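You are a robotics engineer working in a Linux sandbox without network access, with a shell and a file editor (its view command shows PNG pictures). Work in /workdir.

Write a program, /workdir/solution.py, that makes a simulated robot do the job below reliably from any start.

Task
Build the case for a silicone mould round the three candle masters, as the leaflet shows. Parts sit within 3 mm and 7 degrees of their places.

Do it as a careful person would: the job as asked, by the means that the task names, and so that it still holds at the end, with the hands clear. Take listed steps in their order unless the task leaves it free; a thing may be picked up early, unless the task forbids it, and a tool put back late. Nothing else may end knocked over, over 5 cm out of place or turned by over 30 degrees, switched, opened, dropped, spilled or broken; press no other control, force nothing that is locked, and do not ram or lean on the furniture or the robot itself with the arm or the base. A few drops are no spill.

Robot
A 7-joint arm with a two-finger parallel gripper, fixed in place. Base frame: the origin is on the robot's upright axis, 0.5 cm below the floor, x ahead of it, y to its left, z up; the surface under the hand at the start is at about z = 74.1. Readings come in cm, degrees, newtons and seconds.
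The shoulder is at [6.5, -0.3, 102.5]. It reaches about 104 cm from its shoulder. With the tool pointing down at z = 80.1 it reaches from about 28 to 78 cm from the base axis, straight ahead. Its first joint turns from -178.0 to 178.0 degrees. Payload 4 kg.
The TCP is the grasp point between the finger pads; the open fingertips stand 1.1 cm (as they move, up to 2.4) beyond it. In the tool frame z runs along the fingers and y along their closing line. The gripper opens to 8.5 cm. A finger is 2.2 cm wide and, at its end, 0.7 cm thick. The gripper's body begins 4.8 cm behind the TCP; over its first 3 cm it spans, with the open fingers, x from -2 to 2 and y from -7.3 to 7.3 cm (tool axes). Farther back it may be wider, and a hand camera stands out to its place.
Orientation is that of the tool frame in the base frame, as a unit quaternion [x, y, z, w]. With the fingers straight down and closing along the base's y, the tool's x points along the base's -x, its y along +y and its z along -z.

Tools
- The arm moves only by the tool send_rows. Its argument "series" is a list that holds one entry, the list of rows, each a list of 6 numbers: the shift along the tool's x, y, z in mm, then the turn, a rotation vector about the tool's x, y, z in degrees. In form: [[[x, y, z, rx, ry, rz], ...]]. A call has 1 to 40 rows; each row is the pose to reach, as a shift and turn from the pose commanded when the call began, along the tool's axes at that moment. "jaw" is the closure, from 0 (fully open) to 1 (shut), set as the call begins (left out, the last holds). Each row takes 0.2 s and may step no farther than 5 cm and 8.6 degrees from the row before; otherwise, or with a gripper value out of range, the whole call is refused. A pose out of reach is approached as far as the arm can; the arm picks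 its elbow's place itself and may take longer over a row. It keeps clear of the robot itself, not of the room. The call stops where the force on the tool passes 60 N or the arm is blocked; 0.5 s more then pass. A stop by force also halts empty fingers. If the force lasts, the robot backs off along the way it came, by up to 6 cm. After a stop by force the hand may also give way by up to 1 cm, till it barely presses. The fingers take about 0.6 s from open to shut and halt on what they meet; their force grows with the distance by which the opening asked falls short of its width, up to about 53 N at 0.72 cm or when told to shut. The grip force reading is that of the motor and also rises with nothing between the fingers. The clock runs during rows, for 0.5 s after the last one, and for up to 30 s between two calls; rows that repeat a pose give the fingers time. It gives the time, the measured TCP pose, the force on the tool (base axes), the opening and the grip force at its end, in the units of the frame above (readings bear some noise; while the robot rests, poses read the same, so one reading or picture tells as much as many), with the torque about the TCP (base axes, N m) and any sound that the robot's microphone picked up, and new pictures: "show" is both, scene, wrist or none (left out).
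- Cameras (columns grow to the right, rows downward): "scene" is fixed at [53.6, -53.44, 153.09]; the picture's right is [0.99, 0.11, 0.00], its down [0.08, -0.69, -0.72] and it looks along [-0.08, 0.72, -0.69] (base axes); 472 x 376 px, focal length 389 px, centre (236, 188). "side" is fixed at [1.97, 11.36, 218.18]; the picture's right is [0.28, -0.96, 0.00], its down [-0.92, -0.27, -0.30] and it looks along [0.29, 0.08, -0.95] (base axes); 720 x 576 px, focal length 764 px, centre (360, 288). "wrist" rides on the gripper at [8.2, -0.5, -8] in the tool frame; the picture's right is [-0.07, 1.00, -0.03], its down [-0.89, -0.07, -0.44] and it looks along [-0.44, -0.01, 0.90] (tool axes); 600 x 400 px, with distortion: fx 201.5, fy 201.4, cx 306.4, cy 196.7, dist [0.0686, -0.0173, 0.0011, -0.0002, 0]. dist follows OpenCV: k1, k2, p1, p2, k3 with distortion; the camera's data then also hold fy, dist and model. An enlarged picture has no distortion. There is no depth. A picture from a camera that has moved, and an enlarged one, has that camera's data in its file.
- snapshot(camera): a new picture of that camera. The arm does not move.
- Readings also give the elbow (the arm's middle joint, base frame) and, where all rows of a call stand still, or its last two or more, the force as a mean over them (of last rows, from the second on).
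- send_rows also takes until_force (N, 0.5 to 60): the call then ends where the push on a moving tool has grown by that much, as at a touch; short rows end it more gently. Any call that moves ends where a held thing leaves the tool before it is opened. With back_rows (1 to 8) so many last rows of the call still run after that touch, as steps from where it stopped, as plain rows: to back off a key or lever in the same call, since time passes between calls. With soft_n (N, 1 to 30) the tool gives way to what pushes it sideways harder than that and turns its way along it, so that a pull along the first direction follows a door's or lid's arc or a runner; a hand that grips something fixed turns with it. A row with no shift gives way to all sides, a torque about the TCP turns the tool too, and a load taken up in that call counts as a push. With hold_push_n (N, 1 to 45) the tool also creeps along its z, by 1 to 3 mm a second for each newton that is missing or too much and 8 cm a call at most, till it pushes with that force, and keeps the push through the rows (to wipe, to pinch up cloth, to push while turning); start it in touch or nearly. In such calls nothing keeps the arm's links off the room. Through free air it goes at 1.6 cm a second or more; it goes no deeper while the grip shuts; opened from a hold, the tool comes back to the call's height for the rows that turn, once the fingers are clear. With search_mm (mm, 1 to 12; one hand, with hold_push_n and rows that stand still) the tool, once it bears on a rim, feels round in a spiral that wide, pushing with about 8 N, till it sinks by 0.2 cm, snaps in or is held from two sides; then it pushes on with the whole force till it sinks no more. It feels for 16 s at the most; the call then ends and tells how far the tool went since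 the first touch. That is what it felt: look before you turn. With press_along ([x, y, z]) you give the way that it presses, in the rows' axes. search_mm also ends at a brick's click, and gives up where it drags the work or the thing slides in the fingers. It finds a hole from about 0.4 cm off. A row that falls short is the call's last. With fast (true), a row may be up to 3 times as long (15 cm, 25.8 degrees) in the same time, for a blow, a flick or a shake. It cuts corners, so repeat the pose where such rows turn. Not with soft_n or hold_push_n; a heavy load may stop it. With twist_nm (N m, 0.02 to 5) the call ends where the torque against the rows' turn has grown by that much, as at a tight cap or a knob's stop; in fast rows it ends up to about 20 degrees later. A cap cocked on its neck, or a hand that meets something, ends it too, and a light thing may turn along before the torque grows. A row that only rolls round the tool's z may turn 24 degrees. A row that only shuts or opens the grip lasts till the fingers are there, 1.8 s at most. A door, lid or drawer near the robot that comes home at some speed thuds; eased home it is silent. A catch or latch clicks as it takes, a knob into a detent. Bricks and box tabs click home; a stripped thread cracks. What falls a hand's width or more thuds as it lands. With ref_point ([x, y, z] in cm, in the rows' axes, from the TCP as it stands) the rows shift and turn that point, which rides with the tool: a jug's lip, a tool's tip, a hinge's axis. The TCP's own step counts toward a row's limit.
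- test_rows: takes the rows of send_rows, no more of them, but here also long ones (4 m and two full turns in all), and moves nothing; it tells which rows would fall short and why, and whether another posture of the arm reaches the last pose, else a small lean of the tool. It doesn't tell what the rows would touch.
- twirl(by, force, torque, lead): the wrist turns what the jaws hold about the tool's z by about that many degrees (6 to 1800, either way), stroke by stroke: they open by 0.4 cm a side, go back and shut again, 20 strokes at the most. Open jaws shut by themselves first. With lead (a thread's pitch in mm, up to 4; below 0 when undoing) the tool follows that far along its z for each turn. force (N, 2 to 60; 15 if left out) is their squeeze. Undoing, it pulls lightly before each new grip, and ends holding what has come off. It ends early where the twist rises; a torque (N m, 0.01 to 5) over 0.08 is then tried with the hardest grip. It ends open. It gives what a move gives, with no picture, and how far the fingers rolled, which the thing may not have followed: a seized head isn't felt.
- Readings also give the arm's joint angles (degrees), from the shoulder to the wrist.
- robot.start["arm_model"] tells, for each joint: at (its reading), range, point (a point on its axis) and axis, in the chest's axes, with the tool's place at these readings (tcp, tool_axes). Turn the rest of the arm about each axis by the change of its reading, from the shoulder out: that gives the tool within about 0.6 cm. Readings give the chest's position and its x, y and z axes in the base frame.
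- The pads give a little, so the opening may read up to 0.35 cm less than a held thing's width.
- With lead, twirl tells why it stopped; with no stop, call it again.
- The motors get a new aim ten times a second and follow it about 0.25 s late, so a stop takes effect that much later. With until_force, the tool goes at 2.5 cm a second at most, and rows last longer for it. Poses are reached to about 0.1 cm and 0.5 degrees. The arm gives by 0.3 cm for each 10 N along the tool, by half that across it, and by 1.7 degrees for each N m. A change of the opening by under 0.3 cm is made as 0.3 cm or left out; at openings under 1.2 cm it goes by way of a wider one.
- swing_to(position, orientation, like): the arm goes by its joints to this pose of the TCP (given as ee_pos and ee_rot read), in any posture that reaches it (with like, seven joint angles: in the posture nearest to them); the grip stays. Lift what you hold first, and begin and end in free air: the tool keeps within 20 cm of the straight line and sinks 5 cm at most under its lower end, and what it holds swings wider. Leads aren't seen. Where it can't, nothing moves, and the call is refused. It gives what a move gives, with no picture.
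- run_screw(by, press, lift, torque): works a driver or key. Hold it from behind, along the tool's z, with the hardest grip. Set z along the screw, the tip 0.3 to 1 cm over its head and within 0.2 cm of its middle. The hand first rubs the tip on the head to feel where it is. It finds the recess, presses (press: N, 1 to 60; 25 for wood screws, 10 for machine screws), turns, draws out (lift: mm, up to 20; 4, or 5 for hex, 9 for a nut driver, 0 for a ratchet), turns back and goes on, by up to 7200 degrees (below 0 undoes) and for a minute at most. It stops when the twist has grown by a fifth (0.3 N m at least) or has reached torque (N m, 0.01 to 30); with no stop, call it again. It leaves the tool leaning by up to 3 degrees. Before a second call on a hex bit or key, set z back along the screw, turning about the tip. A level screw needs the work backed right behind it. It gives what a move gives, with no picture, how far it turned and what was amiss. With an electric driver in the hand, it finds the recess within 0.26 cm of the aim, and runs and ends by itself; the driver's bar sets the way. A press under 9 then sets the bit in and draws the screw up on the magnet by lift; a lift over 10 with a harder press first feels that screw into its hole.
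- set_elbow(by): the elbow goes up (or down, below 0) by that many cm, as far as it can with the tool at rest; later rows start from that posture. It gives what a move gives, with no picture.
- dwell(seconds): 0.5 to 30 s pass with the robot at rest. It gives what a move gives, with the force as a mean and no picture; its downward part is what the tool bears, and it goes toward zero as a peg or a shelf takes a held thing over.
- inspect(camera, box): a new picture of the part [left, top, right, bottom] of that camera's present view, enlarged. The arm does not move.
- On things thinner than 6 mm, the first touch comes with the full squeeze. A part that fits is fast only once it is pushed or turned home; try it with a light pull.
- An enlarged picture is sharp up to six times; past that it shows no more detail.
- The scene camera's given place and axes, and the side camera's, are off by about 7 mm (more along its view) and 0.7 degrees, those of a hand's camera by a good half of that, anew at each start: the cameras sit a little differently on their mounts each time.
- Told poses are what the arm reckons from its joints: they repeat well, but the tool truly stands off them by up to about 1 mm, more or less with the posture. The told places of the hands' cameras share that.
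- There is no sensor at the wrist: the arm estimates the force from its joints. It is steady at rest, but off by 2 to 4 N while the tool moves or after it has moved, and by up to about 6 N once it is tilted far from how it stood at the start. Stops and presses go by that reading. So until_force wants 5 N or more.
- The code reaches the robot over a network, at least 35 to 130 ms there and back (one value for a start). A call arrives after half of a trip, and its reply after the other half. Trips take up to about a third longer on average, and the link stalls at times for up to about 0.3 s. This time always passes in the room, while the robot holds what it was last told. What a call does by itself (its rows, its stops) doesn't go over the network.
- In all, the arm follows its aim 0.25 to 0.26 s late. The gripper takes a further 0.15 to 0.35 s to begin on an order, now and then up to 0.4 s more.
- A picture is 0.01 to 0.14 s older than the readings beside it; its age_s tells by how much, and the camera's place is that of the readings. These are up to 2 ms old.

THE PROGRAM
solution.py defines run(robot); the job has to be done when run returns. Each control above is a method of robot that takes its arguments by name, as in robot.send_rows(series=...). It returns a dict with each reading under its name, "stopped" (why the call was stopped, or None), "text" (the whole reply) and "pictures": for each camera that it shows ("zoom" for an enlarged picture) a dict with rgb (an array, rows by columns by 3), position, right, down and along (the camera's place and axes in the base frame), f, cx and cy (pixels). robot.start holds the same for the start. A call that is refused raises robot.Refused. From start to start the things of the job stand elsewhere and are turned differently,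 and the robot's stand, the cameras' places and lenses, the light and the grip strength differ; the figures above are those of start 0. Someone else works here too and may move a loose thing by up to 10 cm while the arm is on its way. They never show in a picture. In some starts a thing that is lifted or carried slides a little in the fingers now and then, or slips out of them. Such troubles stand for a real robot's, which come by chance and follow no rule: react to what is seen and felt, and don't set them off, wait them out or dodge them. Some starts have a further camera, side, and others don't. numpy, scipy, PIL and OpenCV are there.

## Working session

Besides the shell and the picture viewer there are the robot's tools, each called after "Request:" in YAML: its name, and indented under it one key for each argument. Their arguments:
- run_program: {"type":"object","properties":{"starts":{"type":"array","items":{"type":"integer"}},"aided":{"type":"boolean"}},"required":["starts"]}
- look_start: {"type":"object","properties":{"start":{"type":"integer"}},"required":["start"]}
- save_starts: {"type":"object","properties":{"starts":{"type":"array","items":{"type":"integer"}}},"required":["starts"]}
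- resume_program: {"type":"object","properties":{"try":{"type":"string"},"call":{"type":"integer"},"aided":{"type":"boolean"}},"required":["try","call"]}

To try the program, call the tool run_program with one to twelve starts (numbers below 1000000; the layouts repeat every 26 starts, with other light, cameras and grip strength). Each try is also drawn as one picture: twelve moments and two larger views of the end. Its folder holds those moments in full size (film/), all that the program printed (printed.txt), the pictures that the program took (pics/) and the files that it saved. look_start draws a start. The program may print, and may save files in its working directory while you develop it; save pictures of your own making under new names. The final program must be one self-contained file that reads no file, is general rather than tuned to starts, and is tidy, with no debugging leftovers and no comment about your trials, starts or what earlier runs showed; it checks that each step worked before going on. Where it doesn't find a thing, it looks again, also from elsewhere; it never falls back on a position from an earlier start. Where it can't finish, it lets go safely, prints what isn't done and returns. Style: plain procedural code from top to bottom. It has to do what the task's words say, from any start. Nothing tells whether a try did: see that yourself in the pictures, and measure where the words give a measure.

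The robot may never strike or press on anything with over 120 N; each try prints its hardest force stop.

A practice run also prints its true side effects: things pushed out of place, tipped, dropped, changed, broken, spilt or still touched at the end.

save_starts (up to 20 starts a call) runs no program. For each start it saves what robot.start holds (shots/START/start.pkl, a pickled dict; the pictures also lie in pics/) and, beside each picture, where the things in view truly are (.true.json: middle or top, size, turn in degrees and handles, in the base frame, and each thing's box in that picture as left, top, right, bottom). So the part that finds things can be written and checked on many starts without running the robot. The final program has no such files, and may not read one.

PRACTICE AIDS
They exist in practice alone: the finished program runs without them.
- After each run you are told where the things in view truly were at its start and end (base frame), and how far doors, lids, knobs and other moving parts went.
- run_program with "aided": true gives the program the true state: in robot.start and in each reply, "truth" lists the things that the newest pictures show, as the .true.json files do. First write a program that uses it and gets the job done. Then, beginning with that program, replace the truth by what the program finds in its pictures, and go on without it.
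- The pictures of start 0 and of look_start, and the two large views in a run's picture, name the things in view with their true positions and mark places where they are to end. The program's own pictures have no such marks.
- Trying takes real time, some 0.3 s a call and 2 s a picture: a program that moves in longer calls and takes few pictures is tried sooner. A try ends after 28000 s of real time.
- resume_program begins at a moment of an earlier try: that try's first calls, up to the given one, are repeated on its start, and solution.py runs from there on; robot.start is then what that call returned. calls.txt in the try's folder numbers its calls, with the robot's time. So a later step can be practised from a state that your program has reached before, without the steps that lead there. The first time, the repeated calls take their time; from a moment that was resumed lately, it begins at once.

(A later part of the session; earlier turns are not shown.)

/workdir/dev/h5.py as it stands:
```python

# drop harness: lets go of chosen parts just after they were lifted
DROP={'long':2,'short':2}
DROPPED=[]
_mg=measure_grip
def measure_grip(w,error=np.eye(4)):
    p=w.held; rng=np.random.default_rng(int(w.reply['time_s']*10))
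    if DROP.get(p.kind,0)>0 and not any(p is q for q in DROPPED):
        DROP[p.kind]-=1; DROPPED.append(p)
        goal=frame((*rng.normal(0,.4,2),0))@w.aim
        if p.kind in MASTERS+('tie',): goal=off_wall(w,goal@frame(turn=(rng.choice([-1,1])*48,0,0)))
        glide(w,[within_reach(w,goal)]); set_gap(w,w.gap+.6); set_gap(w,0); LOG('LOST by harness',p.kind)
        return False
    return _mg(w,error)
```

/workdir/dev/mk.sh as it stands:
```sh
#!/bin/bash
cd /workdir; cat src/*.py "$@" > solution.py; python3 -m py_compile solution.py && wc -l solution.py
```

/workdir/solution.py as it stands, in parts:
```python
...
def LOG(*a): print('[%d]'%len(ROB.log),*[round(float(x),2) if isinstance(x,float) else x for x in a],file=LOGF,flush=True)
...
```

```bash
cd /workdir && cat src/75_handle.py src/90_run.py; cat dev/rec.py dev/sum.sh dev/tail.sh dev/res.sh dev/stops.py
```

```text
# ---------------------------------------------------------------- handling

def holding(w):
    return w.held is not None and w.gap > 0.4 * w.grip.width and w.reply["gripper_force"] > 10


def rise(w):
    """Draws the hand up till it, and what it holds, is clear of the things under it, and then away from the wall."""
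    cloud = obstacles(w)
    top = cloud[norm(cloud[:, :2] - w.aim[:2, 3], axis=1) < 8, 2].max(initial=0)
    lowest = moved(w.aim, (0, 0, fingertip(0)))[2]
    if w.held is not None:
        lowest = min(lowest, skin(w, w.held)[:, 2].min())
    by = max(clear_level(w), top + 2) - lowest
    if by > 0.3:
        glide(w, [within_reach(w, raised(w.aim, step), STRETCH) for step in (min(by, 3.5), by)], speed=8)
    if not np.allclose(off_wall(w, w.aim), w.aim):
        glide(w, [off_wall(w, w.aim)], speed=8)


def let_go(w, gap):
    """Opens the fingers so far, draws the hand up and opens it fully."""
    w.held = None
    set_gap(w, gap)
    rise(w)
    set_gap(w, FULL_GAP)


def still_there(w, thing):
    """Whether the hand camera shows the thing where the fingers are about to meet it."""
    return shown_in(w, thing, [take_picture(w, corners_of(w, thing))])


def pick_up(w, plan):
    """Takes the part and lifts it. False if it is not well in the hand then."""
    part, grip = plan.part, plan.grip
    if not travel(w, plan.pick.way[2]) or not confirm(w, part, look_at(w, part)) or in_place(part):
        return False
    pick = best_pick(w, part, grip, surroundings(w, part, part.pose))
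    if np.isinf(pick.cost):
        return False
    down, lifted, high = pick.way
    if norm(turn_of(inv(w.aim) @ high)) > 10 and not travel(w, high):
        return False
    set_gap(w, pick.gap)
    if glide(w, [high, lifted, down], until_force=12) and still_there(w, part):
        set_gap(w, 0)
        w.held, w.grip = part, grip
        clear = within_reach(w, raised(lifted, 0.6 * (high - lifted)[2, 3]), STRETCH)
        if abs(w.gap - grip.width) < 0.3 + 0.2 * grip.width and holding(w):
            if glide(w, [lifted, clear, high], speed=8) and holding(w) and measure_grip(w):
                rise(w)
                return holding(w)
            if holding(w):
                glide(w, [clear, lifted, down], until_force=7)
    LOG('GRASP FAILED', w.reply["stopped"], w.gap, w.tool[2, 3] - down[2, 3])
    let_go(w, pick.gap)
    return False


def measure_grip(w, error=np.eye(4)):
    """Measures how the held part sits in the fingers, where it may have slid. False if it is not made out.

    The error is how far off the hand sees the things on the table.
    """
    part, best = w.held, None
    pictures = look_at(w, part)
    for picture in pictures[1:]:
        picture.told = error @ picture.told
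    across = np.abs(w.grip.pose[1, :3]).round()
    square = abs(w.gap + 0.05 - w.grip.width) < 0.12
    loose = np.r_[0.6 - 0.54 * across, 1 + 4 * np.maximum(across, not square)]
    trials = [(0, 0, (0.06,) * 3 + (0.5,) * 3, (8, 5, 4))]
    trials += [(sag, pivot, loose, (32, 22, 15, 10, 7, 5, 4)) for sag, pivot in product((0, 0.6, 1.4, 2.4), (0, 10, -10))]
    pads = w.tool @ frame((0, 0, fingertip(w.gap) - 0.8))
    for sag, pivot, spread, reaches in trials:
        guess = raised(pads @ frame(turn=(0, pivot, 0)) @ inv(pads) @ w.tool @ w.grip.pose, -sag)
        result = fit_pose(w, part.kind, guess, pictures, all_but(w, part), spread, reaches)
        result.merit = result.on_edge.sum() / (result.in_view.sum() + 10)
        if best is None or result.merit > best.merit + 0.04:
            best = result
        if best.merit > 0.8 and spread is loose:
            break
    d = inv(w.tool @ w.grip.pose) @ best.pose; LOG('hold', 'SLID' if norm(d[:3, 3]) > .25 else '', d[:3, 3], turn_of(d), best.on_edge, best.in_view)
    if best.merit > 0.45:
        w.grip.pose, part.pose = inv(w.tool) @ best.pose, best.pose
    return best.merit > 0.45


def measure_base(w, base):
    """How far off the hand sees the thing that is to take the held part; None if that has been moved."""
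    if base is None:
        return np.eye(4)
    seen = fit_pose(w, base.kind, base.pose, [take_picture(w, corners_of(w, base), 1.0)], all_but(w, base),
                    (0.1, 0.1, 0.04, 0.02, 0.02, 0.2), (6, 4, 3))
    LOG('base', seen.values[[0, 1, 2, 5]], seen.on_edge, seen.in_view)
    if seen.share > 0.6:
        return seen.pose @ inv(base.pose)
    return np.eye(4) if confirm(w, base, look_at(w, base)) else None


def line_up(w, rest, turn):
    """Brings the held part right over its rest. Gives the part's pose in the rest, or None."""
    goal = pose_of(rest) @ turn
    for _ in range(5):
        hover = raised(goal, rest.depth + HOVER) @ inv(w.grip.pose)
        arrived = glide(w, [hover], until_force=10)
        if not arrived and holding(w):
            glide(w, [raised(w.aim, 1.0)])
        error = measure_base(w, rest.base) if holding(w) else None
        if error is None or not measure_grip(w, error):
            return None
        goal = error @ pose_of(rest) @ turn
        correction = inv(hover) @ raised(goal, rest.depth + HOVER) @ inv(w.grip.pose)
        if arrived and norm(correction[:3, 3]) < 0.25 and norm(turn_of(correction)) < 2:
            return goal
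        if np.isinf(best_put(w, w.held, w.grip, rest, surroundings(w, w.held, goal)).cost):
            return None
    return None


def put_down(w, rest):
    """Sets the held part into a rest and lets go. False if it is not seen there afterwards."""
    part = w.held
    put = best_put(w, part, w.grip, rest, surroundings(w, part, pose_of(rest)))
    if np.isinf(put.cost):
        return False
    if not travel(w, put.way[2]) or not holding(w):
        w.failed_holds += [put.way[0]] * 3 * holding(w)
        return False
    for nudge in ((0, 0), (0, 0.12), (0, -0.12), (0.12, 0), (-0.12, 0)):
        goal = line_up(w, rest, put.turn)
        if goal is None:
            return False
        aim = goal @ frame((*nudge, 0)) @ inv(w.grip.pose)
        glide(w, [raised(aim, rest.depth + HOVER / 2)], speed=3, until_force=7)
        glide(w, [raised(aim, -0.6)], speed=2, until_force=7)
        LOG('down', (w.reply["stopped"] or '')[:30], (inv(goal) @ part.pose)[:3, 3], w.reply["force"], w.gap)
        if holding(w) and 0.2 < part.pose[2, 3] - goal[2, 3] < rest.depth - 0.35:
            glide(w, [raised(aim, -0.6)], speed=2, until_force=15)
            LOG('PUSH', (inv(goal) @ part.pose)[:3, 3])
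        if not holding(w):
            return False
        if part.pose[2, 3] - goal[2, 3] < (HOVER if rest.base is None else 0.35):
            part.pose = pose_of(rest) @ put.turn
            let_go(w, put.gap)
            return confirm(w, part, look_at(w, part))
    return False


def slide_along(w, plan):
    """Sets the fingertips on a lying part and slides it. False if it is not seen where it should be then."""
    part, (high, near, *path) = plan.part, plan.way
    if not travel(w, high) or not confirm(w, part, look_at(w, part)):
        return False
    set_gap(w, plan.gap)
    if (glide(w, [high, near, path[0]], until_force=12) and still_there(w, part)
            and not glide(w, [raised(path[0], -2)], speed=1, until_force=6)):
        sunk = w.tool[2, 3] - path[0][2, 3] - 0.3
        glide(w, [raised(path[0], sunk)])
        LOG('press', sunk, w.reply["force"])
        glide(w, [raised(pose, sunk) for pose in path[1:]], speed=4, until_force=20)
        LOG('pressed', w.reply["stopped"], w.reply["force"])
        part.pose = plan.goal
    let_go(w, plan.gap)
    return confirm(w, part, look_at(w, part))


def carry_out(w, plan):
    """Makes one planned move of a part. False if anything went amiss."""
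    if plan.rest is None:
        return slide_along(w, plan)
    if plan.part is not w.held and not pick_up(w, plan):
        w.failed_holds.append(plan.pick.way[0])
        return False
    return put_down(w, plan.rest)


def set_aside(w):
    """Lowers the held part on to a free spot, however it is held, and lets go."""
    spot = free_spot(w, w.held)
    travel(w, hand_pose(np.r_[spot[:2], clear_level(w) + 12], bearing(w, spot)))
    if holding(w):
        glide(w, [raised(w.aim, spot[2] - w.aim[2, 3])], until_force=7)
    let_go(w, w.grip.width + 1)


# ---------------------------------------------------------------- the job

def next_move(w, seat, regrasp):
    """The best move towards filling this seat, or None.

    A part that was begun with comes first. Where no part can be taken, a loose neighbour is moved away.
    """
    loose = [part for part in things_of(w, *COUNTS) if not in_place(part)]
    parts = [part for part in loose if part.kind == seat.kind]
    parts = [part for part in parts if part is w.held] or [part for part in parts if part.begun] or parts
    parts = [part for part in parts if not part.lost] or [part for part in parts if seek(w, part)]
    plans = [] if regrasp else [plan_move(w, part, [seat]) for part in parts]
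    if all(plan.cost > 25 for plan in plans):
        plans += [plan_detour(w, part, seat) for part in parts]
    if w.held is None and all(np.isinf(plan.cost) for plan in plans):
        wanted = np.vstack([skin(w, part) for part in parts] + [pose_of(seat)[:3, 3]])
        plans = [plan_move(w, other, [rest for rest in table_rests(w, other) + slot_rests(w, other)
                                      if norm(wanted - pose_of(rest)[:3, 3], axis=1).min() > 12])
                 for other in loose if parts and other.kind != seat.kind and not other.lost
                 and distance_to(w, other, wanted).min() < 9]
    plans = [plan for plan in plans if np.isfinite(plan.cost)]
    return min(plans, key=lambda plan: plan.cost + norm(plan.part.pose[:3, 3] - w.shoulder) / 20, default=None)


def fill(w, seat):
    """Brings a part into this seat, looking round and trying again after each setback. False if it gave up."""
    stuck = 0
    for _ in range(16):
        plan = next_move(w, seat, regrasp=stuck > 1) if stuck < 4 else None
        LOG('==', seat.kind, w.reply['time_s'], plan and SAY(plan, seat))
        if plan is None and w.held is None:
            return False
        part = plan.part if plan else w.held
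        part.begun = True
        went_well = plan and carry_out(w, plan)
        if plan and holding(w):
            rise(w)
            base = plan.rest.base
            if base is not None and base.lost:
                review(w, base.pose[:3, 3])
            else:
                stuck += 1
            continue
        if holding(w):
            set_aside(w)
        elif w.held is not None:
            LOG('LOST', w.reply["stopped"], w.gap)
            let_go(w, w.grip.width + 1)
        stuck = 0
        if not went_well or (plan.rest is seat and not in_place(part)):
            part.lost = True
            review(w, part.pose[:3, 3])
        if in_place(part):
            return True
    return False


def build(w):
    """Fills the seats in their order, then looks the case over and mends what is amiss."""
    for _ in range(2 * len(w.seats)):
        if not open_seats(w):
            review(w, w.plate.pose[:3, 3])
        if not open_seats(w) or not seek(w, w.plate) or not fill(w, open_seats(w)[0]):
            return


def withdraw(w):
    """Sets down whatever is still held, and takes the hand back to where it began."""
    if w.held is not None:
        set_aside(w)
    travel(w, w.home)


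def make_world(robot):
    """All that the program knows of the robot and the table."""
    start = robot.start
    w = SimpleNamespace(robot=robot, shapes=make_shapes(), things=[], held=None, grip=None, scale=np.eye(4),
                        mount_error={"wrist": np.eye(4), "scene": np.eye(4)}, calibrated=[],
                        wall=np.array([0, 0, 0, 100.0]), failed_holds=[])
    note(w, start)
    w.aim = w.home = w.tool
    w.mount = inv(w.tool) @ told_pose(start["pictures"]["wrist"])
    first, second = start["arm_model"]["point"][:2]
    w.shoulder = start["chest position"] + np.r_[first[:2], second[2]] @ np.array(start["chest axes"])
    return w


def run(robot):
    w = make_world(robot)
    if not find_plate(w):
        print("Nothing is built: the plate was not found.")
    elif not survey(w):
        missing = [NAMES[kind] for kind, count in COUNTS.items() if len(things_of(w, kind)) < count]
        print("Nothing is built. Not found:", ", ".join(missing) or "the leaflet")
    elif (order := read_leaflet(w)) is None:
        print("Nothing is built: the leaflet could not be read.")
    else:
        w.table_bounds = ConvexHull(obstacles(w)[:, :2]).equations
        calibrate_scene_camera(w)
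        w.seats = make_seats(w, order)
        LOG(order, w.calibrated, np.diag(w.scale), dump(w, 'w0.pkl'))
        build(w)
        undone = [NAMES[seat.kind] for seat in open_seats(w)]
        print("Not in place: " + ", ".join(undone) if undone else "The case is built.")
    withdraw(w)

# ---- development harness: records every call
import pickle, time, traceback
class Rec:
    def __init__(s, robot):
        s.r=robot; s.start=robot.start; s.Refused=robot.Refused; s.log=[]
    def __getattr__(s,n):
        def f(**k):
            try: r=getattr(s.r,n)(**k)
            except s.Refused as e:
                s.log.append((n,k,str(e))); print('REFUSED',n,e); raise
            q=dict(r); q['pictures']={c:{**p,'rgb':None} for c,p in r.get('pictures',{}).items()}
            s.log.append((n,k,q)); return r
        return f
    def save(s): pickle.dump((s.start,s.log),open('log.pkl','wb'))
#!/bin/bash
# notable events of runs: dev/sum.sh 016 [start]
for d in /workdir/runs/$1_start${2:-*}; do echo "=== $(basename $d)"; grep -E "touch False|\['wrist'\]|==|LOST|FAILED|REVIEW|search|TRUTH|SLID|PUSH" $d/log.txt | grep -vE "cost [1-9] pick \[|TRUTH panel block" | sed 's/; the commanded pose is now the measured one//; s/stopped in row/row/; s/candle master//; s/array//g; s/the held thing left the tool/SLIP/; s/  */ /g' | cut -c1-125 | head -${3:-22}; done
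#!/bin/bash
grep -E "==|LOST|FAILED|REVIEW|search|TRUTH|SLID|PUSH|press|down" /workdir/runs/$1/log.txt | grep -v "TRUTH panel block" | sed -E 's/; the commanded pose is now the measured one//; s/stopped in row [0-9]+: the f[a-z ]*//; s/array//g; s/  */ /g' | cut -c1-120 | head -${2:-30}
#!/bin/bash
# dev/res.sh RUN LOGINDEX [extra.py]: builds a resume program, prints the call to resume at
cd /workdir; echo "RESUME=('$1',$2)" > /tmp/res.py; dev/mk.sh dev/rec.py dev/h4.py /tmp/res.py dev/h6.py $3
python3 -c "
import pickle; s,l=pickle.load(open('runs/$1/log.pkl','rb')); print('call',sum(not isinstance(r,str) for n,k,r in l[:$2]))"
import sys,glob,pickle,numpy as np
for d in sorted(glob.glob('/workdir/runs/%s_start*'%sys.argv[1])):
    start,log=pickle.load(open(d+'/log.pkl','rb')); out=[]
    for i,(n,k,r) in enumerate(log):
        if isinstance(r,str) or 'force' not in r: continue
        F=np.linalg.norm(r['force']); s=r['stopped'] or ''
        if F>17 or (s and ('changed by' not in s or k.get('until_force',0)>8)): out.append('%d %s F%.0f %s'%(i,n,F,s[:50]))
        if r.get('sound') or 'thud' in r['text']: out.append('%d sound %s'%(i,r.get('sound')))
    print(d[-11:],out)
```

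```bash
cd /workdir && cat > dev/final.sh <<'EOF'
#!/bin/bash
# builds the clean solution.py: src without the LOG lines
cd /workdir; cat src/*.py | grep -v "LOG(" > solution.py; python3 -m py_compile solution.py && wc -l solution.py
awk 'length>120{print "long line",NR,length}' solution.py; python3 -m pyflakes solution.py 2>/dev/null
EOF
chmod +x dev/final.sh; dev/final.sh
```

```text
1769 solution.py
long line 660 121
long line 931 123
long line 1133 122
long line 1234 121
long line 1560 122
```

Request:
run_program:
  starts: [105,109]

```text
start 105: the program ran to its end; ended at 591 s after 359 calls; force stops 0; side effects: none; picture: runs/023_start105/film.png
truly, at the start (base frame, cm): mould case plate middle [51.7, 42.6, 79.5], turned 127.0 degrees; corner post middle [50.9, 18.3, 82.6], turned -44.0 degrees; corner post middle [55.8, 15.3, 82.6], turned -39.0 degrees; corner post middle [54.9, 5.6, 82.6], turned -68.0 degrees; corner post middle [59.3, 14.2, 82.6], turned -46.0 degrees; bubble candle master middle [17.7, 54.4, 80.9], turned -45.0 degrees; fluted candle master middle [30.7, 35.8, 80.9], turned -45.0 degrees; stepped candle master middle [27.4, 42.6, 80.9], turned -48.0 degrees; long wall panel middle [30.3, 62.4, 82.2], turned 150.0 degrees; short wall panel middle [28.2, 58.9, 82.2], turned 150.0 degrees; tie bar middle [39.4, 64.2, 79.1], turned -106.0 degrees; long wall panel middle [68.9, 20.7, 82.2], turned 135.0 degrees; short wall panel middle [66.1, 17.8, 82.2], turned 135.0 degrees; tie bar middle [63.1, 2.6, 79.1], turned 19.0 degrees; panel block middle [29.3, 60.7, 79.3], turned -30.0 degrees
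truly, at the end (base frame, cm): mould case plate middle [51.7, 42.6, 79.5], turned 127.0 degrees; corner post middle [49.7, 52.6, 83.5], turned 37.0 degrees; corner post middle [53.8, 32.7, 83.5], turned 37.0 degrees; corner post middle [60.7, 37.9, 83.5], turned -53.0 degrees; corner post middle [42.7, 47.3, 83.5], turned -53.0 degrees; bubble candle master middle [48.5, 47.0, 82.5], turned -53.0 degrees; fluted candle master middle [51.8, 42.6, 82.6], turned -53.0 degrees; stepped candle master middle [55.1, 38.2, 82.5], turned 37.0 degrees; long wall panel middle [48.2, 40.0, 83.2], turned 127.0 degrees; short wall panel middle [57.3, 35.3, 83.2], turned 37.0 degrees; tie bar middle [57.3, 35.3, 87.6], turned -53.0 degrees; long wall panel middle [55.2, 45.3, 83.2], turned 127.0 degrees; short wall panel middle [46.2, 50.0, 83.2], turned -143.0 degrees; tie bar middle [46.2, 50.0, 87.6], turned 127.0 degrees; panel block middle [29.3, 60.7, 79.3], turned -31.0 degrees
The case is built.

start 109: the program ran to its end; ended at 599 s after 378 calls; force stops 0; side effects: none; picture: runs/023_start109/film.png
truly, at the start (base frame, cm): mould case plate middle [63.4, 27.1, 66.1], turned -54.0 degrees; corner post middle [48.9, 8.2, 68.8], turned -50.0 degrees; corner post middle [50.0, 0.6, 68.8], turned -45.0 degrees; corner post middle [65.0, 4.2, 68.8], turned -20.0 degrees; corner post middle [60.6, -0.2, 68.8], turned -77.0 degrees; bubble candle master middle [43.0, 31.5, 67.3], turned 70.0 degrees; fluted candle master middle [24.4, 68.2, 67.4], turned -135.0 degrees; stepped candle master middle [48.0, 17.9, 67.3], turned 36.0 degrees; long wall panel middle [41.1, 46.8, 68.4], turned 90.0 degrees; short wall panel middle [36.7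, 46.7, 68.4], turned 90.0 degrees; tie bar middle [31.3, 64.8, 65.8], turned 150.0 degrees; long wall panel middle [78.9, 6.3, 68.4], turned 114.0 degrees; short wall panel middle [74.9, 4.6, 68.4], turned -66.0 degrees; tie bar middle [64.4, -20.7, 65.8], turned 30.0 degrees; panel block middle [38.9, 46.7, 66.0], turned -90.0 degrees
truly, at the end (base frame, cm): mould case plate middle [63.4, 27.1, 66.1], turned -54.0 degrees; corner post middle [73.1, 21.9, 69.5], turned -54.0 degrees; corner post middle [61.3, 37.9, 69.5], turned 36.0 degrees; corner post middle [53.7, 32.3, 69.5], turned 36.0 degrees; corner post middle [65.5, 16.3, 69.5], turned -53.0 degrees; bubble candle master middle [59.9, 31.9, 68.7], turned 36.0 degrees; fluted candle master middle [63.4, 27.1, 68.8], turned -143.0 degrees; stepped candle master middle [66.9, 22.3, 68.7], turned -54.0 degrees; long wall panel middle [67.2, 30.0, 69.3], turned -54.0 degrees; short wall panel middle [57.5, 35.1, 69.3], turned 36.0 degrees; tie bar middle [69.3, 19.1, 73.0], turned 127.0 degrees; long wall panel middle [59.6, 24.3, 69.3], turned 127.0 degrees; short wall panel middle [69.3, 19.1, 69.3], turned 36.0 degrees; tie bar middle [57.5, 35.1, 73.0], turned 127.0 degrees; panel block middle [38.9, 46.8, 66.0], turned -90.0 degrees
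The case is built.
```

View /workdir/runs/023_start105/film.png

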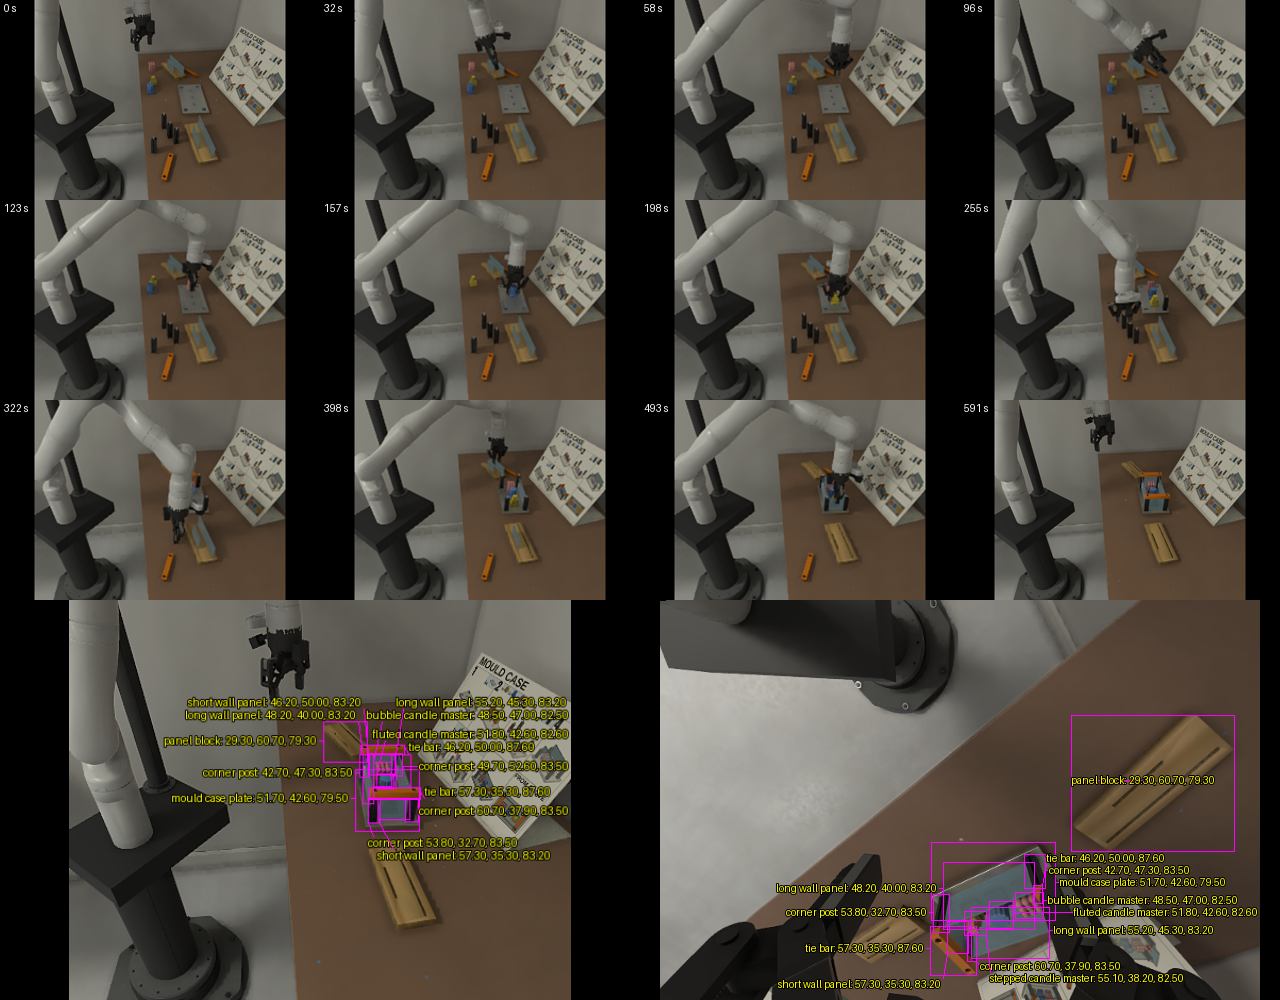

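```bash
cd /workdir; ls runs/023_start105 runs/023_start105/film; ls runs/023_start105/pics | head -5; ls runs/023_start105/pics | wc -l
```

```text
runs/023_start105:
calls.txt
film
film.png
pics
printed.txt
solution.py

runs/023_start105/film:
00_0s.png
01_32s.png
02_58s.png
03_96s.png
04_123s.png
05_157s.png
06_198s.png
07_255s.png
08_322s.png
09_398s.png
10_493s.png
11_591s.png
000_scene.json
000_scene.png
000_side.json
000_side.png
000_wrist.json
348
```

```bash
cd /workdir && sed -i "s/^DROP=.*/DROP={'bubble':1,'fluted':1,'stepped':1,'post':2,'tie':2}/" dev/h5.py && dev/mk.sh dev/rec.py dev/h4.py dev/h5.py
```

```text
1850 solution.py
```

Request:
run_program:
  starts: [1,5,8,10]
  aided: true

```text
start 1: the program ran to its end; ended at 428 s after 228 calls; force stops 0; side effects: none; picture: runs/024_start1/film.png
truly, at the start (base frame, cm): mould case plate middle [51.7, 42.6, 79.5], turned 127.0 degrees; corner post middle [50.9, 18.3, 82.6], turned -44.0 degrees; corner post middle [55.8, 15.3, 82.6], turned -39.0 degrees; corner post middle [54.9, 5.6, 82.6], turned -68.0 degrees; corner post middle [59.4, 14.2, 82.6], turned -46.0 degrees; bubble candle master middle [17.7, 54.4, 80.9], turned -45.0 degrees; fluted candle master middle [30.7, 35.8, 80.9], turned -45.0 degrees; stepped candle master middle [27.5, 42.6, 80.9], turned -48.0 degrees; long wall panel middle [30.3, 62.4, 82.2], turned 150.0 degrees; short wall panel middle [28.3, 58.9, 82.2], turned 150.0 degrees; tie bar middle [39.4, 64.2, 79.1], turned -106.0 degrees; long wall panel middle [68.9, 20.7, 82.2], turned 135.0 degrees; short wall panel middle [66.1, 17.8, 82.2], turned 135.0 degrees; tie bar middle [63.1, 2.6, 79.1], turned 19.0 degrees; panel block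 middle [67.5, 19.2, 79.3], turned -45.0 degrees
truly, at the end (base frame, cm): mould case plate middle [46.9, 40.7, 79.5], turned 128.0 degrees; corner post middle [50.9, 18.3, 82.6], turned -44.0 degrees; corner post middle [55.8, 15.3, 82.6], turned -39.0 degrees; corner post middle [54.9, 5.6, 82.6], turned -68.0 degrees; corner post middle [59.4, 14.2, 82.6], turned -46.0 degrees; bubble candle master middle [43.6, 45.1, 82.5], turned -52.0 degrees; fluted candle master middle [8.8, 15.4, 6.4], turned -35.0 degrees; stepped candle master middle [27.5, 42.6, 80.9], turned -48.0 degrees; long wall panel middle [30.3, 62.4, 82.2], turned 150.0 degrees; short wall panel middle [28.3, 58.9, 82.2], turned 150.0 degrees; tie bar middle [39.4, 64.2, 79.1], turned -106.0 degrees; long wall panel middle [68.9, 20.7, 82.2], turned 135.0 degrees; short wall panel middle [66.1, 17.8, 82.2], turned 135.0 degrees; tie bar middle [63.1, 2.6, 79.1], turned 19.0 degrees; panel block middle [67.5, 19.2, 79.3], turned -45.0 degrees
REFUSED swing_to it found no way there; nothing moved
REFUSED swing_to it found no way there; nothing moved
REFUSED swing_to it found no way there; nothing moved
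REFUSED swing_to it found no way there; nothing moved
REFUSED swing_to it found no way there; nothing moved
REFUSED swing_to it found no way there; nothing moved
REFUSED swing_to it found no way there; nothing moved
REFUSED swing_to it found no way there; nothing moved
REFUSED swing_to it found no way there; nothing moved
REFUSED swing_to it found no way there; nothing moved
REFUSED swing_to it found no way there; nothing moved
REFUSED swing_to it found no way there; nothing moved
REFUSED swing_to it found no way there; nothing moved
REFUSED swing_to it found no way there; nothing moved
REFUSED swing_to it found no way there; nothing moved
REFUSED swing_to it found no way there; nothing moved
Not in place: fluted master, stepped master, corner post, corner post, corner post, corner post, long panel, long panel, short panel, short panel, tie bar, tie bar

start 5: the program ran to its end; ended at 395 s after 219 calls; force stops 0; side effects: mb fluted on the floor; picture: runs/024_start5/film.png
truly, at the start (base frame, cm): mould case plate middle [63.4, 27.1, 66.1], turned -54.0 degrees; corner post middle [48.9, 8.2, 68.8], turned -50.0 degrees; corner post middle [50.0, 0.6, 68.8], turned -45.0 degrees; corner post middle [65.0, 4.2, 68.8], turned -20.0 degrees; corner post middle [60.6, -0.2, 68.8], turned -77.0 degrees; bubble candle master middle [43.0, 31.5, 67.3], turned 70.0 degrees; fluted candle master middle [24.4, 68.2, 67.4], turned -135.0 degrees; stepped candle master middle [48.0, 17.9, 67.3], turned 36.0 degrees; long wall panel middle [41.1, 46.8, 68.4], turned 90.0 degrees; short wall panel middle [36.7, 46.7, 68.4], turned 90.0 degrees; tie bar middle [31.3, 64.8, 65.8], turned 150.0 degrees; long wall panel middle [78.9, 6.3, 68.4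], turned 114.0 degrees; short wall panel middle [74.9, 4.6, 68.4], turned -66.0 degrees; tie bar middle [64.4, -20.7, 65.8], turned 30.0 degrees; panel block middle [38.9, 46.7, 66.0], turned -90.0 degrees
truly, at the end (base frame, cm): mould case plate middle [63.1, 36.1, 66.1], turned -46.0 degrees; corner post middle [48.9, 8.2, 68.8], turned -50.0 degrees; corner post middle [50.0, 0.6, 68.8], turned -45.0 degrees; corner post middle [65.0, 4.2, 68.8], turned -20.0 degrees; corner post middle [60.6, -0.2, 68.8], turned -77.0 degrees; bubble candle master middle [59.0, 40.4, 68.7], turned 134.0 degrees; stepped candle master middle [48.0, 17.9, 67.3], turned 36.0 degrees; long wall panel middle [41.1, 46.8, 68.4], turned 90.0 degrees; short wall panel middle [36.7, 46.7, 68.4], turned 90.0 degrees; tie bar middle [31.3, 64.8, 65.8], turned 150.0 degrees; long wall panel middle [78.9, 6.3, 68.4], turned 114.0 degrees; short wall panel middle [74.9, 4.6, 68.4], turned -66.0 degrees; tie bar middle [64.4, -20.7, 65.8], turned 30.0 degrees; panel block middle [38.9, 46.7, 66.0], turned -90.0 degrees
REFUSED swing_to it found no way there; nothing moved
REFUSED swing_to it found no way there; nothing moved
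REFUSED swing_to it found no way there; nothing moved
REFUSED swing_to it found no way there; nothing moved
REFUSED swing_to it found no way there; nothing moved
REFUSED swing_to it found no way there; nothing moved
REFUSED swing_to it found no way there; nothing moved
REFUSED swing_to it found no way there; nothing moved
REFUSED swing_to it found no way there; nothing moved
Not in place: fluted master, stepped master, corner post, corner post, corner post, corner post, long panel, long panel, short panel, short panel, tie bar, tie bar

start 8: the program ran to its end; ended at 584 s after 313 calls; force stops 0; side effects: none; picture: runs/024_start8/film.png
truly, at the start (base frame, cm): mould case plate middle [49.7, 25.5, 65.8], turned 23.0 degrees; corner post middle [52.8, 16.0, 68.7], turned -37.0 degrees; corner post middle [49.9, 10.1, 68.7], turned -39.0 degrees; corner post middle [55.6, 9.3, 68.7], turned -96.0 degrees; corner post middle [65.1, 11.2, 68.7], turned -62.0 degrees; bubble candle master middle [27.6, 41.6, 67.1], turned 32.0 degrees; fluted candle master middle [51.2, 55.3, 67.1], turned 113.0 degrees; stepped candle master middle [56.7, 41.9, 67.1], turned 2.0 degrees; long wall panel middle [45.5, 45.4, 68.3], turned 91.0 degrees; short wall panel middle [41.7, 45.3, 68.3], turned 91.0 degrees; tie bar middle [20.9, 57.6, 65.4], turned 165.0 degrees; long wall panel middle [81.0, 12.9, 68.3], turned 124.0 degrees; short wall panel middle [77.8, 10.7, 68.3], turned 124.0 degrees; tie bar middle [69.1, -13.9, 65.4], turned -145.0 degrees; panel block middle [43.6, 45.4, 65.6], turned -89.0 degrees
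truly, at the end (base frame, cm): mould case plate middle [49.7, 25.5, 65.8], turned 23.0 degrees; corner post middle [61.7, -0.4, 68.7], turned 89.0 degrees; corner post middle [49.9, 10.1, 68.7], turned -39.0 degrees; corner post middle [55.6, 9.3, 68.7], turned -96.0 degrees; corner post middle [65.1, 11.2, 68.7], turned -62.0 degrees; bubble candle master middle [44.9, 23.5, 68.6], turned 23.0 degrees; fluted candle master middle [38.0, 63.2, 67.1], turned -31.0 degrees; stepped candle master middle [56.7, 41.9, 67.1], turned 2.0 degrees; long wall panel middle [28.7, 42.5, 67.7], turned 62.0 degrees; short wall panel middle [41.6, 45.3, 68.3], turned 91.0 degrees; tie bar middle [20.9, 57.6, 65.4], turned 165.0 degrees; long wall panel middle [81.0, 12.9, 68.3], turned 124.0 degrees; short wall panel middle [77.8, 10.7, 68.3], turned 124.0 degrees; tie bar middle [69.1, -13.9, 65.4], turned -145.0 degrees; panel block middle [43.5, 45.4, 65.6], turned -89.0 degrees
REFUSED swing_to it found no way there; nothing moved
REFUSED swing_to it found no way there; nothing moved
REFUSED swing_to it found no way there; nothing moved
REFUSED swing_to it found no way there; nothing moved
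REFUSED swing_to it found no way there; nothing moved
Not in place: fluted master, stepped master, corner post, corner post, corner post, corner post, long panel, long panel, short panel, short panel, tie bar, tie bar

start 10: the program ran to its end; ended at 1042 s after 578 calls; force stops 0; side effects: none; picture: runs/024_start10/film.png
truly, at the start (base frame, cm): mould case plate middle [51.3, 35.7, 75.9], turned -80.0 degrees; corner post middle [63.8, 16.8, 78.9], turned -72.0 degrees; corner post middle [57.5, 8.0, 78.9], turned -91.0 degrees; corner post middle [58.0, 1.6, 78.9], turned -45.0 degrees; corner post middle [28.5, 30.9, 78.9], turned -39.0 degrees; bubble candle master middle [29.8, 56.4, 77.2], turned -148.0 degrees; fluted candle master middle [27.8, 41.2, 77.2], turned 154.0 degrees; stepped candle master middle [55.4, -6.2, 77.2], turned 146.0 degrees; long wall panel middle [49.3, 65.2, 78.4], turned 118.0 degrees; short wall panel middle [45.2, 63.1, 78.4], turned 118.0 degrees; tie bar middle [15.9, 67.7, 75.5], turned 171.0 degrees; long wall panel middle [76.2, 5.0, 78.4], turned 100.0 degrees; short wall panel middle [71.7, 4.2, 78.4], turned 100.0 degrees; tie bar middle [39.6, 15.0, 75.5], turned 48.0 degrees; panel block middle [47.2, 64.2, 75.7], turned -62.0 degrees
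truly, at the end (base frame, cm): mould case plate middle [51.3, 35.8, 75.9], turned -80.0 degrees; corner post middle [44.7, 45.3, 79.7], turned -80.0 degrees; corner post middle [48.1, 24.6, 79.7], turned -80.0 degrees; corner post middle [54.5, 47.0, 79.7], turned -80.0 degrees; corner post middle [58.0, 26.3, 79.7], turned 10.0 degrees; bubble candle master middle [50.3, 42.0, 78.8], turned -170.0 degrees; fluted candle master middle [51.3, 35.8, 78.8], turned -170.0 degrees; stepped candle master middle [52.4, 29.5, 78.8], turned -81.0 degrees; long wall panel middle [46.4, 34.9, 79.4], turned 99.0 degrees; short wall panel middle [53.0, 25.5, 79.4], turned 10.0 degrees; tie bar middle [53.1, 25.4, 83.6], turned 100.0 degrees; long wall panel middle [56.2, 36.6, 79.4], turned -80.0 degrees; short wall panel middle [49.6, 46.1, 79.4], turned -170.0 degrees; tie bar middle [49.6, 46.1, 83.6], turned -81.0 degrees; panel block middle [47.2, 64.1, 75.7], turned -62.0 degrees
REFUSED swing_to it found no way there; nothing moved
REFUSED swing_to it found no way there; nothing moved
REFUSED swing_to it found no way there; nothing moved
REFUSED swing_to it found no way there; nothing moved
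REFUSED swing_to it found no way there; nothing moved
REFUSED swing_to it found no way there; nothing moved
REFUSED swing_to it found no way there; nothing moved
The case is built.
```

```bash
cd /workdir; dev/sum.sh 024 '*' 40; python3 dev/stops.py 024
```

```text
=== 024_start1
[23] touch False 1.57
[90] LOST by harness bubble
[90] GRASP FAILED None 0.0 11.97
[93] REVIEW [16.24 55.76 91.07]
[106] search bubble 0.83 (([16.36, 59.67, 80.14]), ([0.03, 1. , 0.01]))
[107] TRUTH mould case plate [46.9, 40.7, 79.5] 128.0 0 z0 0.0
[107] TRUTH bubble [16.4, 59.6, 80.1] 70.0 91 z0 -0.1
[107] == bubble 196.8 cost 26 pick [-14. -2.] put [-15. 0.] x-1.2 w3.9 r58 -> TABLE[-1. 0. 0.]
[161] LOST by harness fluted
[161] GRASP FAILED None 0.0 11.88
[164] REVIEW [29.4 34.78 91.09]
[174] search fluted 0.69 False
[175] TRUTH fluted [8.8, 15.4, 6.4] -35.0 94 z0 -74.0
[175] REVIEW [29.4 34.78 91.09]
[185] search fluted 0.69 False
[186] REVIEW [ 9.48 48.17 91.09]
[197] search fluted 0.69 False
[198] REVIEW [49.31 21.39 91.09]
[207] search fluted 0.69 False
[208] REVIEW [19.35 19.84 91.09]
[216] search fluted 0.69 False
[217] REVIEW [39.44 49.72 91.09]
[226] search fluted 0.69 False
[227] == fluted 412.4 None
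=== 024_start10
[65] LOST by harness bubble
[65] GRASP FAILED None 0.0 11.38
[68] REVIEW [32.77 49.7 87.06]
[69] search bubble 0.69 False
[70] TRUTH bubble [38.7, 45.9, 76.8] 159.0 92 z0 -0.1
[70] REVIEW [32.77 49.7 87.06]
[71] search bubble 0.69 False
[72] REVIEW [11.64 61.08 87.06]
[73] search bubble 0.69 False
[74] REVIEW [53.9 38.32 87.06]
[75] search bubble 0.74 (([38.63, 46.02, 76.87]), ([-0.06, 1. , -0.03]))
[110] LOST by harness fluted
[110] GRASP FAILED None 0.0 11.38
[113] REVIEW [30.5 39.99 87.07]
[127] search fluted 0.81 (([33.44, 40.35, 77.25]), ([0., 0., 1.]))
[128] TRUTH fluted [33.5, 40.4, 77.2] 171.0 0 z0 -0.0
[161] LOST by harness stepped
[161] GRASP FAILED None 0.0 11.44
[164] REVIEW [53.83 -5.45 86.92]
[173] search stepped 0.86 (([38.22, 5.16, 77.15]), ([0., 0., 1.]))
[174] TRUTH stepped [38.2, 5.1, 77.2] 144.0 0 z0 -0.0
[207] LOST by harness post
[207] GRASP FAILED None 0.0 11.42
[210] REVIEW [28.23 31.34 86.25]
[220] search post 0.86 (([33.36, 33.91, 75.79]), ([0.01, 1. , 0.01]))
[221] TRUTH corner post [33.4, 33.9, 75.7] -133.0 90 z0 -0.0
[221] == post 389.8 cost 21 pick [44. 1.] put [-45. 0.] x1.7 w2.1 r39 -> seat
[231] hold SLID [ 0.07 -0.04 -0.63] [-0.53 -0.98 -0.06] [ 84 139] [130 141]
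[258] LOST by harness post
[258] GRASP FAILED None 0.0 11.49
[261] REVIEW [57.54 1.5 86.21]
[270] search post 0.86 (([57.62, 1.48, 78.87]), ([0., 0., 1.]))
[271] TRUTH corner post [57.6, 1.4, 78.9] -45.0 0 z0 -0.0
[377] PUSH [ 0.06 -0.09 0.34]
[437] LOST by harness tie
[437] GRASP FAILED None 0.0 11.57
[440] REVIEW [40.92 16.51 86.83]
[450] search tie 0.92 (([36.45, 11.08, 75.67]), ([ 0. , 1. , -0.02]))
[451] TRUTH tie bar [36.5, 11.1, 75.7] -154.0 90 z0 -0.0
[451] == tie 791.9 cost 28 pick [47. -1.] put [-43. 0.] x-1.1 w1.5 r32 -> TABLE[-1. 0. 0.]
=== 024_start5
[23] touch False 1.61
[104] LOST by harness bubble
[105] GRASP FAILED row 12: the force on the tool changed by as much as was asked; the commanded pose now lies on the row's li
[108] REVIEW [43.08 31.53 66.66]
[118] TRUTH mould case plate [63.1, 36.1, 66.1] -46.0 0 z0 0.0
[118] TRUTH bubble [43.2, 31.3, 67.3] 70.0 0 z0 0.0
[151] LOST by harness fluted
[151] GRASP FAILED None 0.0 10.52
[154] REVIEW [19.6 49.37 76.53]
[164] search fluted 0.69 False
[165] TRUTH fluted [-17.7, 21.5, 1.2] -165.0 95 z0 -66.1
[165] REVIEW [19.6 49.37 76.53]
[176] search fluted 0.69 False
[177] REVIEW [-3.54 55.74 76.53]
[190] search fluted 0.69 False
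[191] REVIEW [42.74 43. 76.53]
[200] search fluted 0.69 False
[201] REVIEW [14.82 32.02 76.53]
[206] search fluted 0.69 False
[207] REVIEW [24.37 66.73 76.53]
[217] search fluted 0.69 False
[218] == fluted 379.7 None
=== 024_start8
[65] LOST by harness bubble
[65] GRASP FAILED None 0.0 11.35
[68] REVIEW [29.7 38.49 76.84]
[82] search bubble 0.87 (([30.92, 39.14, 66.37]), ([-0. , 1. , -0.03]))
[83] TRUTH bubble [30.9, 39.1, 66.4] -124.0 91 z0 -0.0
[118] LOST by harness fluted
[118] GRASP FAILED None 0.0 11.28
[121] REVIEW [50.17 57.16 76.84]
[131] search fluted 0.83 (([38.08, 63.29, 67.12]), ([ 0., -0., -1.]))
[132] TRUTH fluted [38.0, 63.2, 67.1] -31.0 180 z0 -0.0
[169] hold SLID [ 0.02 -0.07 0.47] [-0.6 0.13 -0.18] [131 137] [141 139]
[212] hold SLID [-0.04 0.01 -0.34] [ 0.21 -0.51 0.22] [158 143] [166 147]
[221] PUSH [ 0.05 -0.08 0.47]
[228] PUSH [-0.02 0.13 0.49]
[235] PUSH [ 0.01 -0.12 0.5 ]
[242] PUSH [0.18 0.03 0.46]
[249] PUSH [-0.04 -0.09 0.43]
[250] == fluted 422.8 None
[255] REVIEW [28.73 42.61 65.48]
[267] TRUTH long wall panel [28.7, 42.5, 67.7] 62.0 0 z0 -0.0
[278] LOST by harness post
[278] GRASP FAILED None 0.0 11.32
[281] REVIEW [53. 15.79 75.99]
[290] search post 0.9 (([53. , 15.78, 68.69]), ([0., 0., 1.]))
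[312] == fluted 566.9 None
/024_start1 ['159 sound None']
024_start10 ['63 sound None', '108 sound None', '205 sound None', '256 sound None', '376 send_rows F1 stopped in row 3: the force on the tool changed by', '435 sound None', '525 sound None']
/024_start5 ['149 sound None']
/024_start8 ['220 send_rows F2 stopped in row 3: the force on the tool changed by', '227 send_rows F1 stopped in row 3: the force on the tool changed by', '234 send_rows F1 stopped in row 3: the force on the tool changed by', '241 send_rows F1 stopped in row 3: the force on the tool changed by', '248 send_rows F3 stopped in row 3: the force on the tool changed by', '276 sound None']
```

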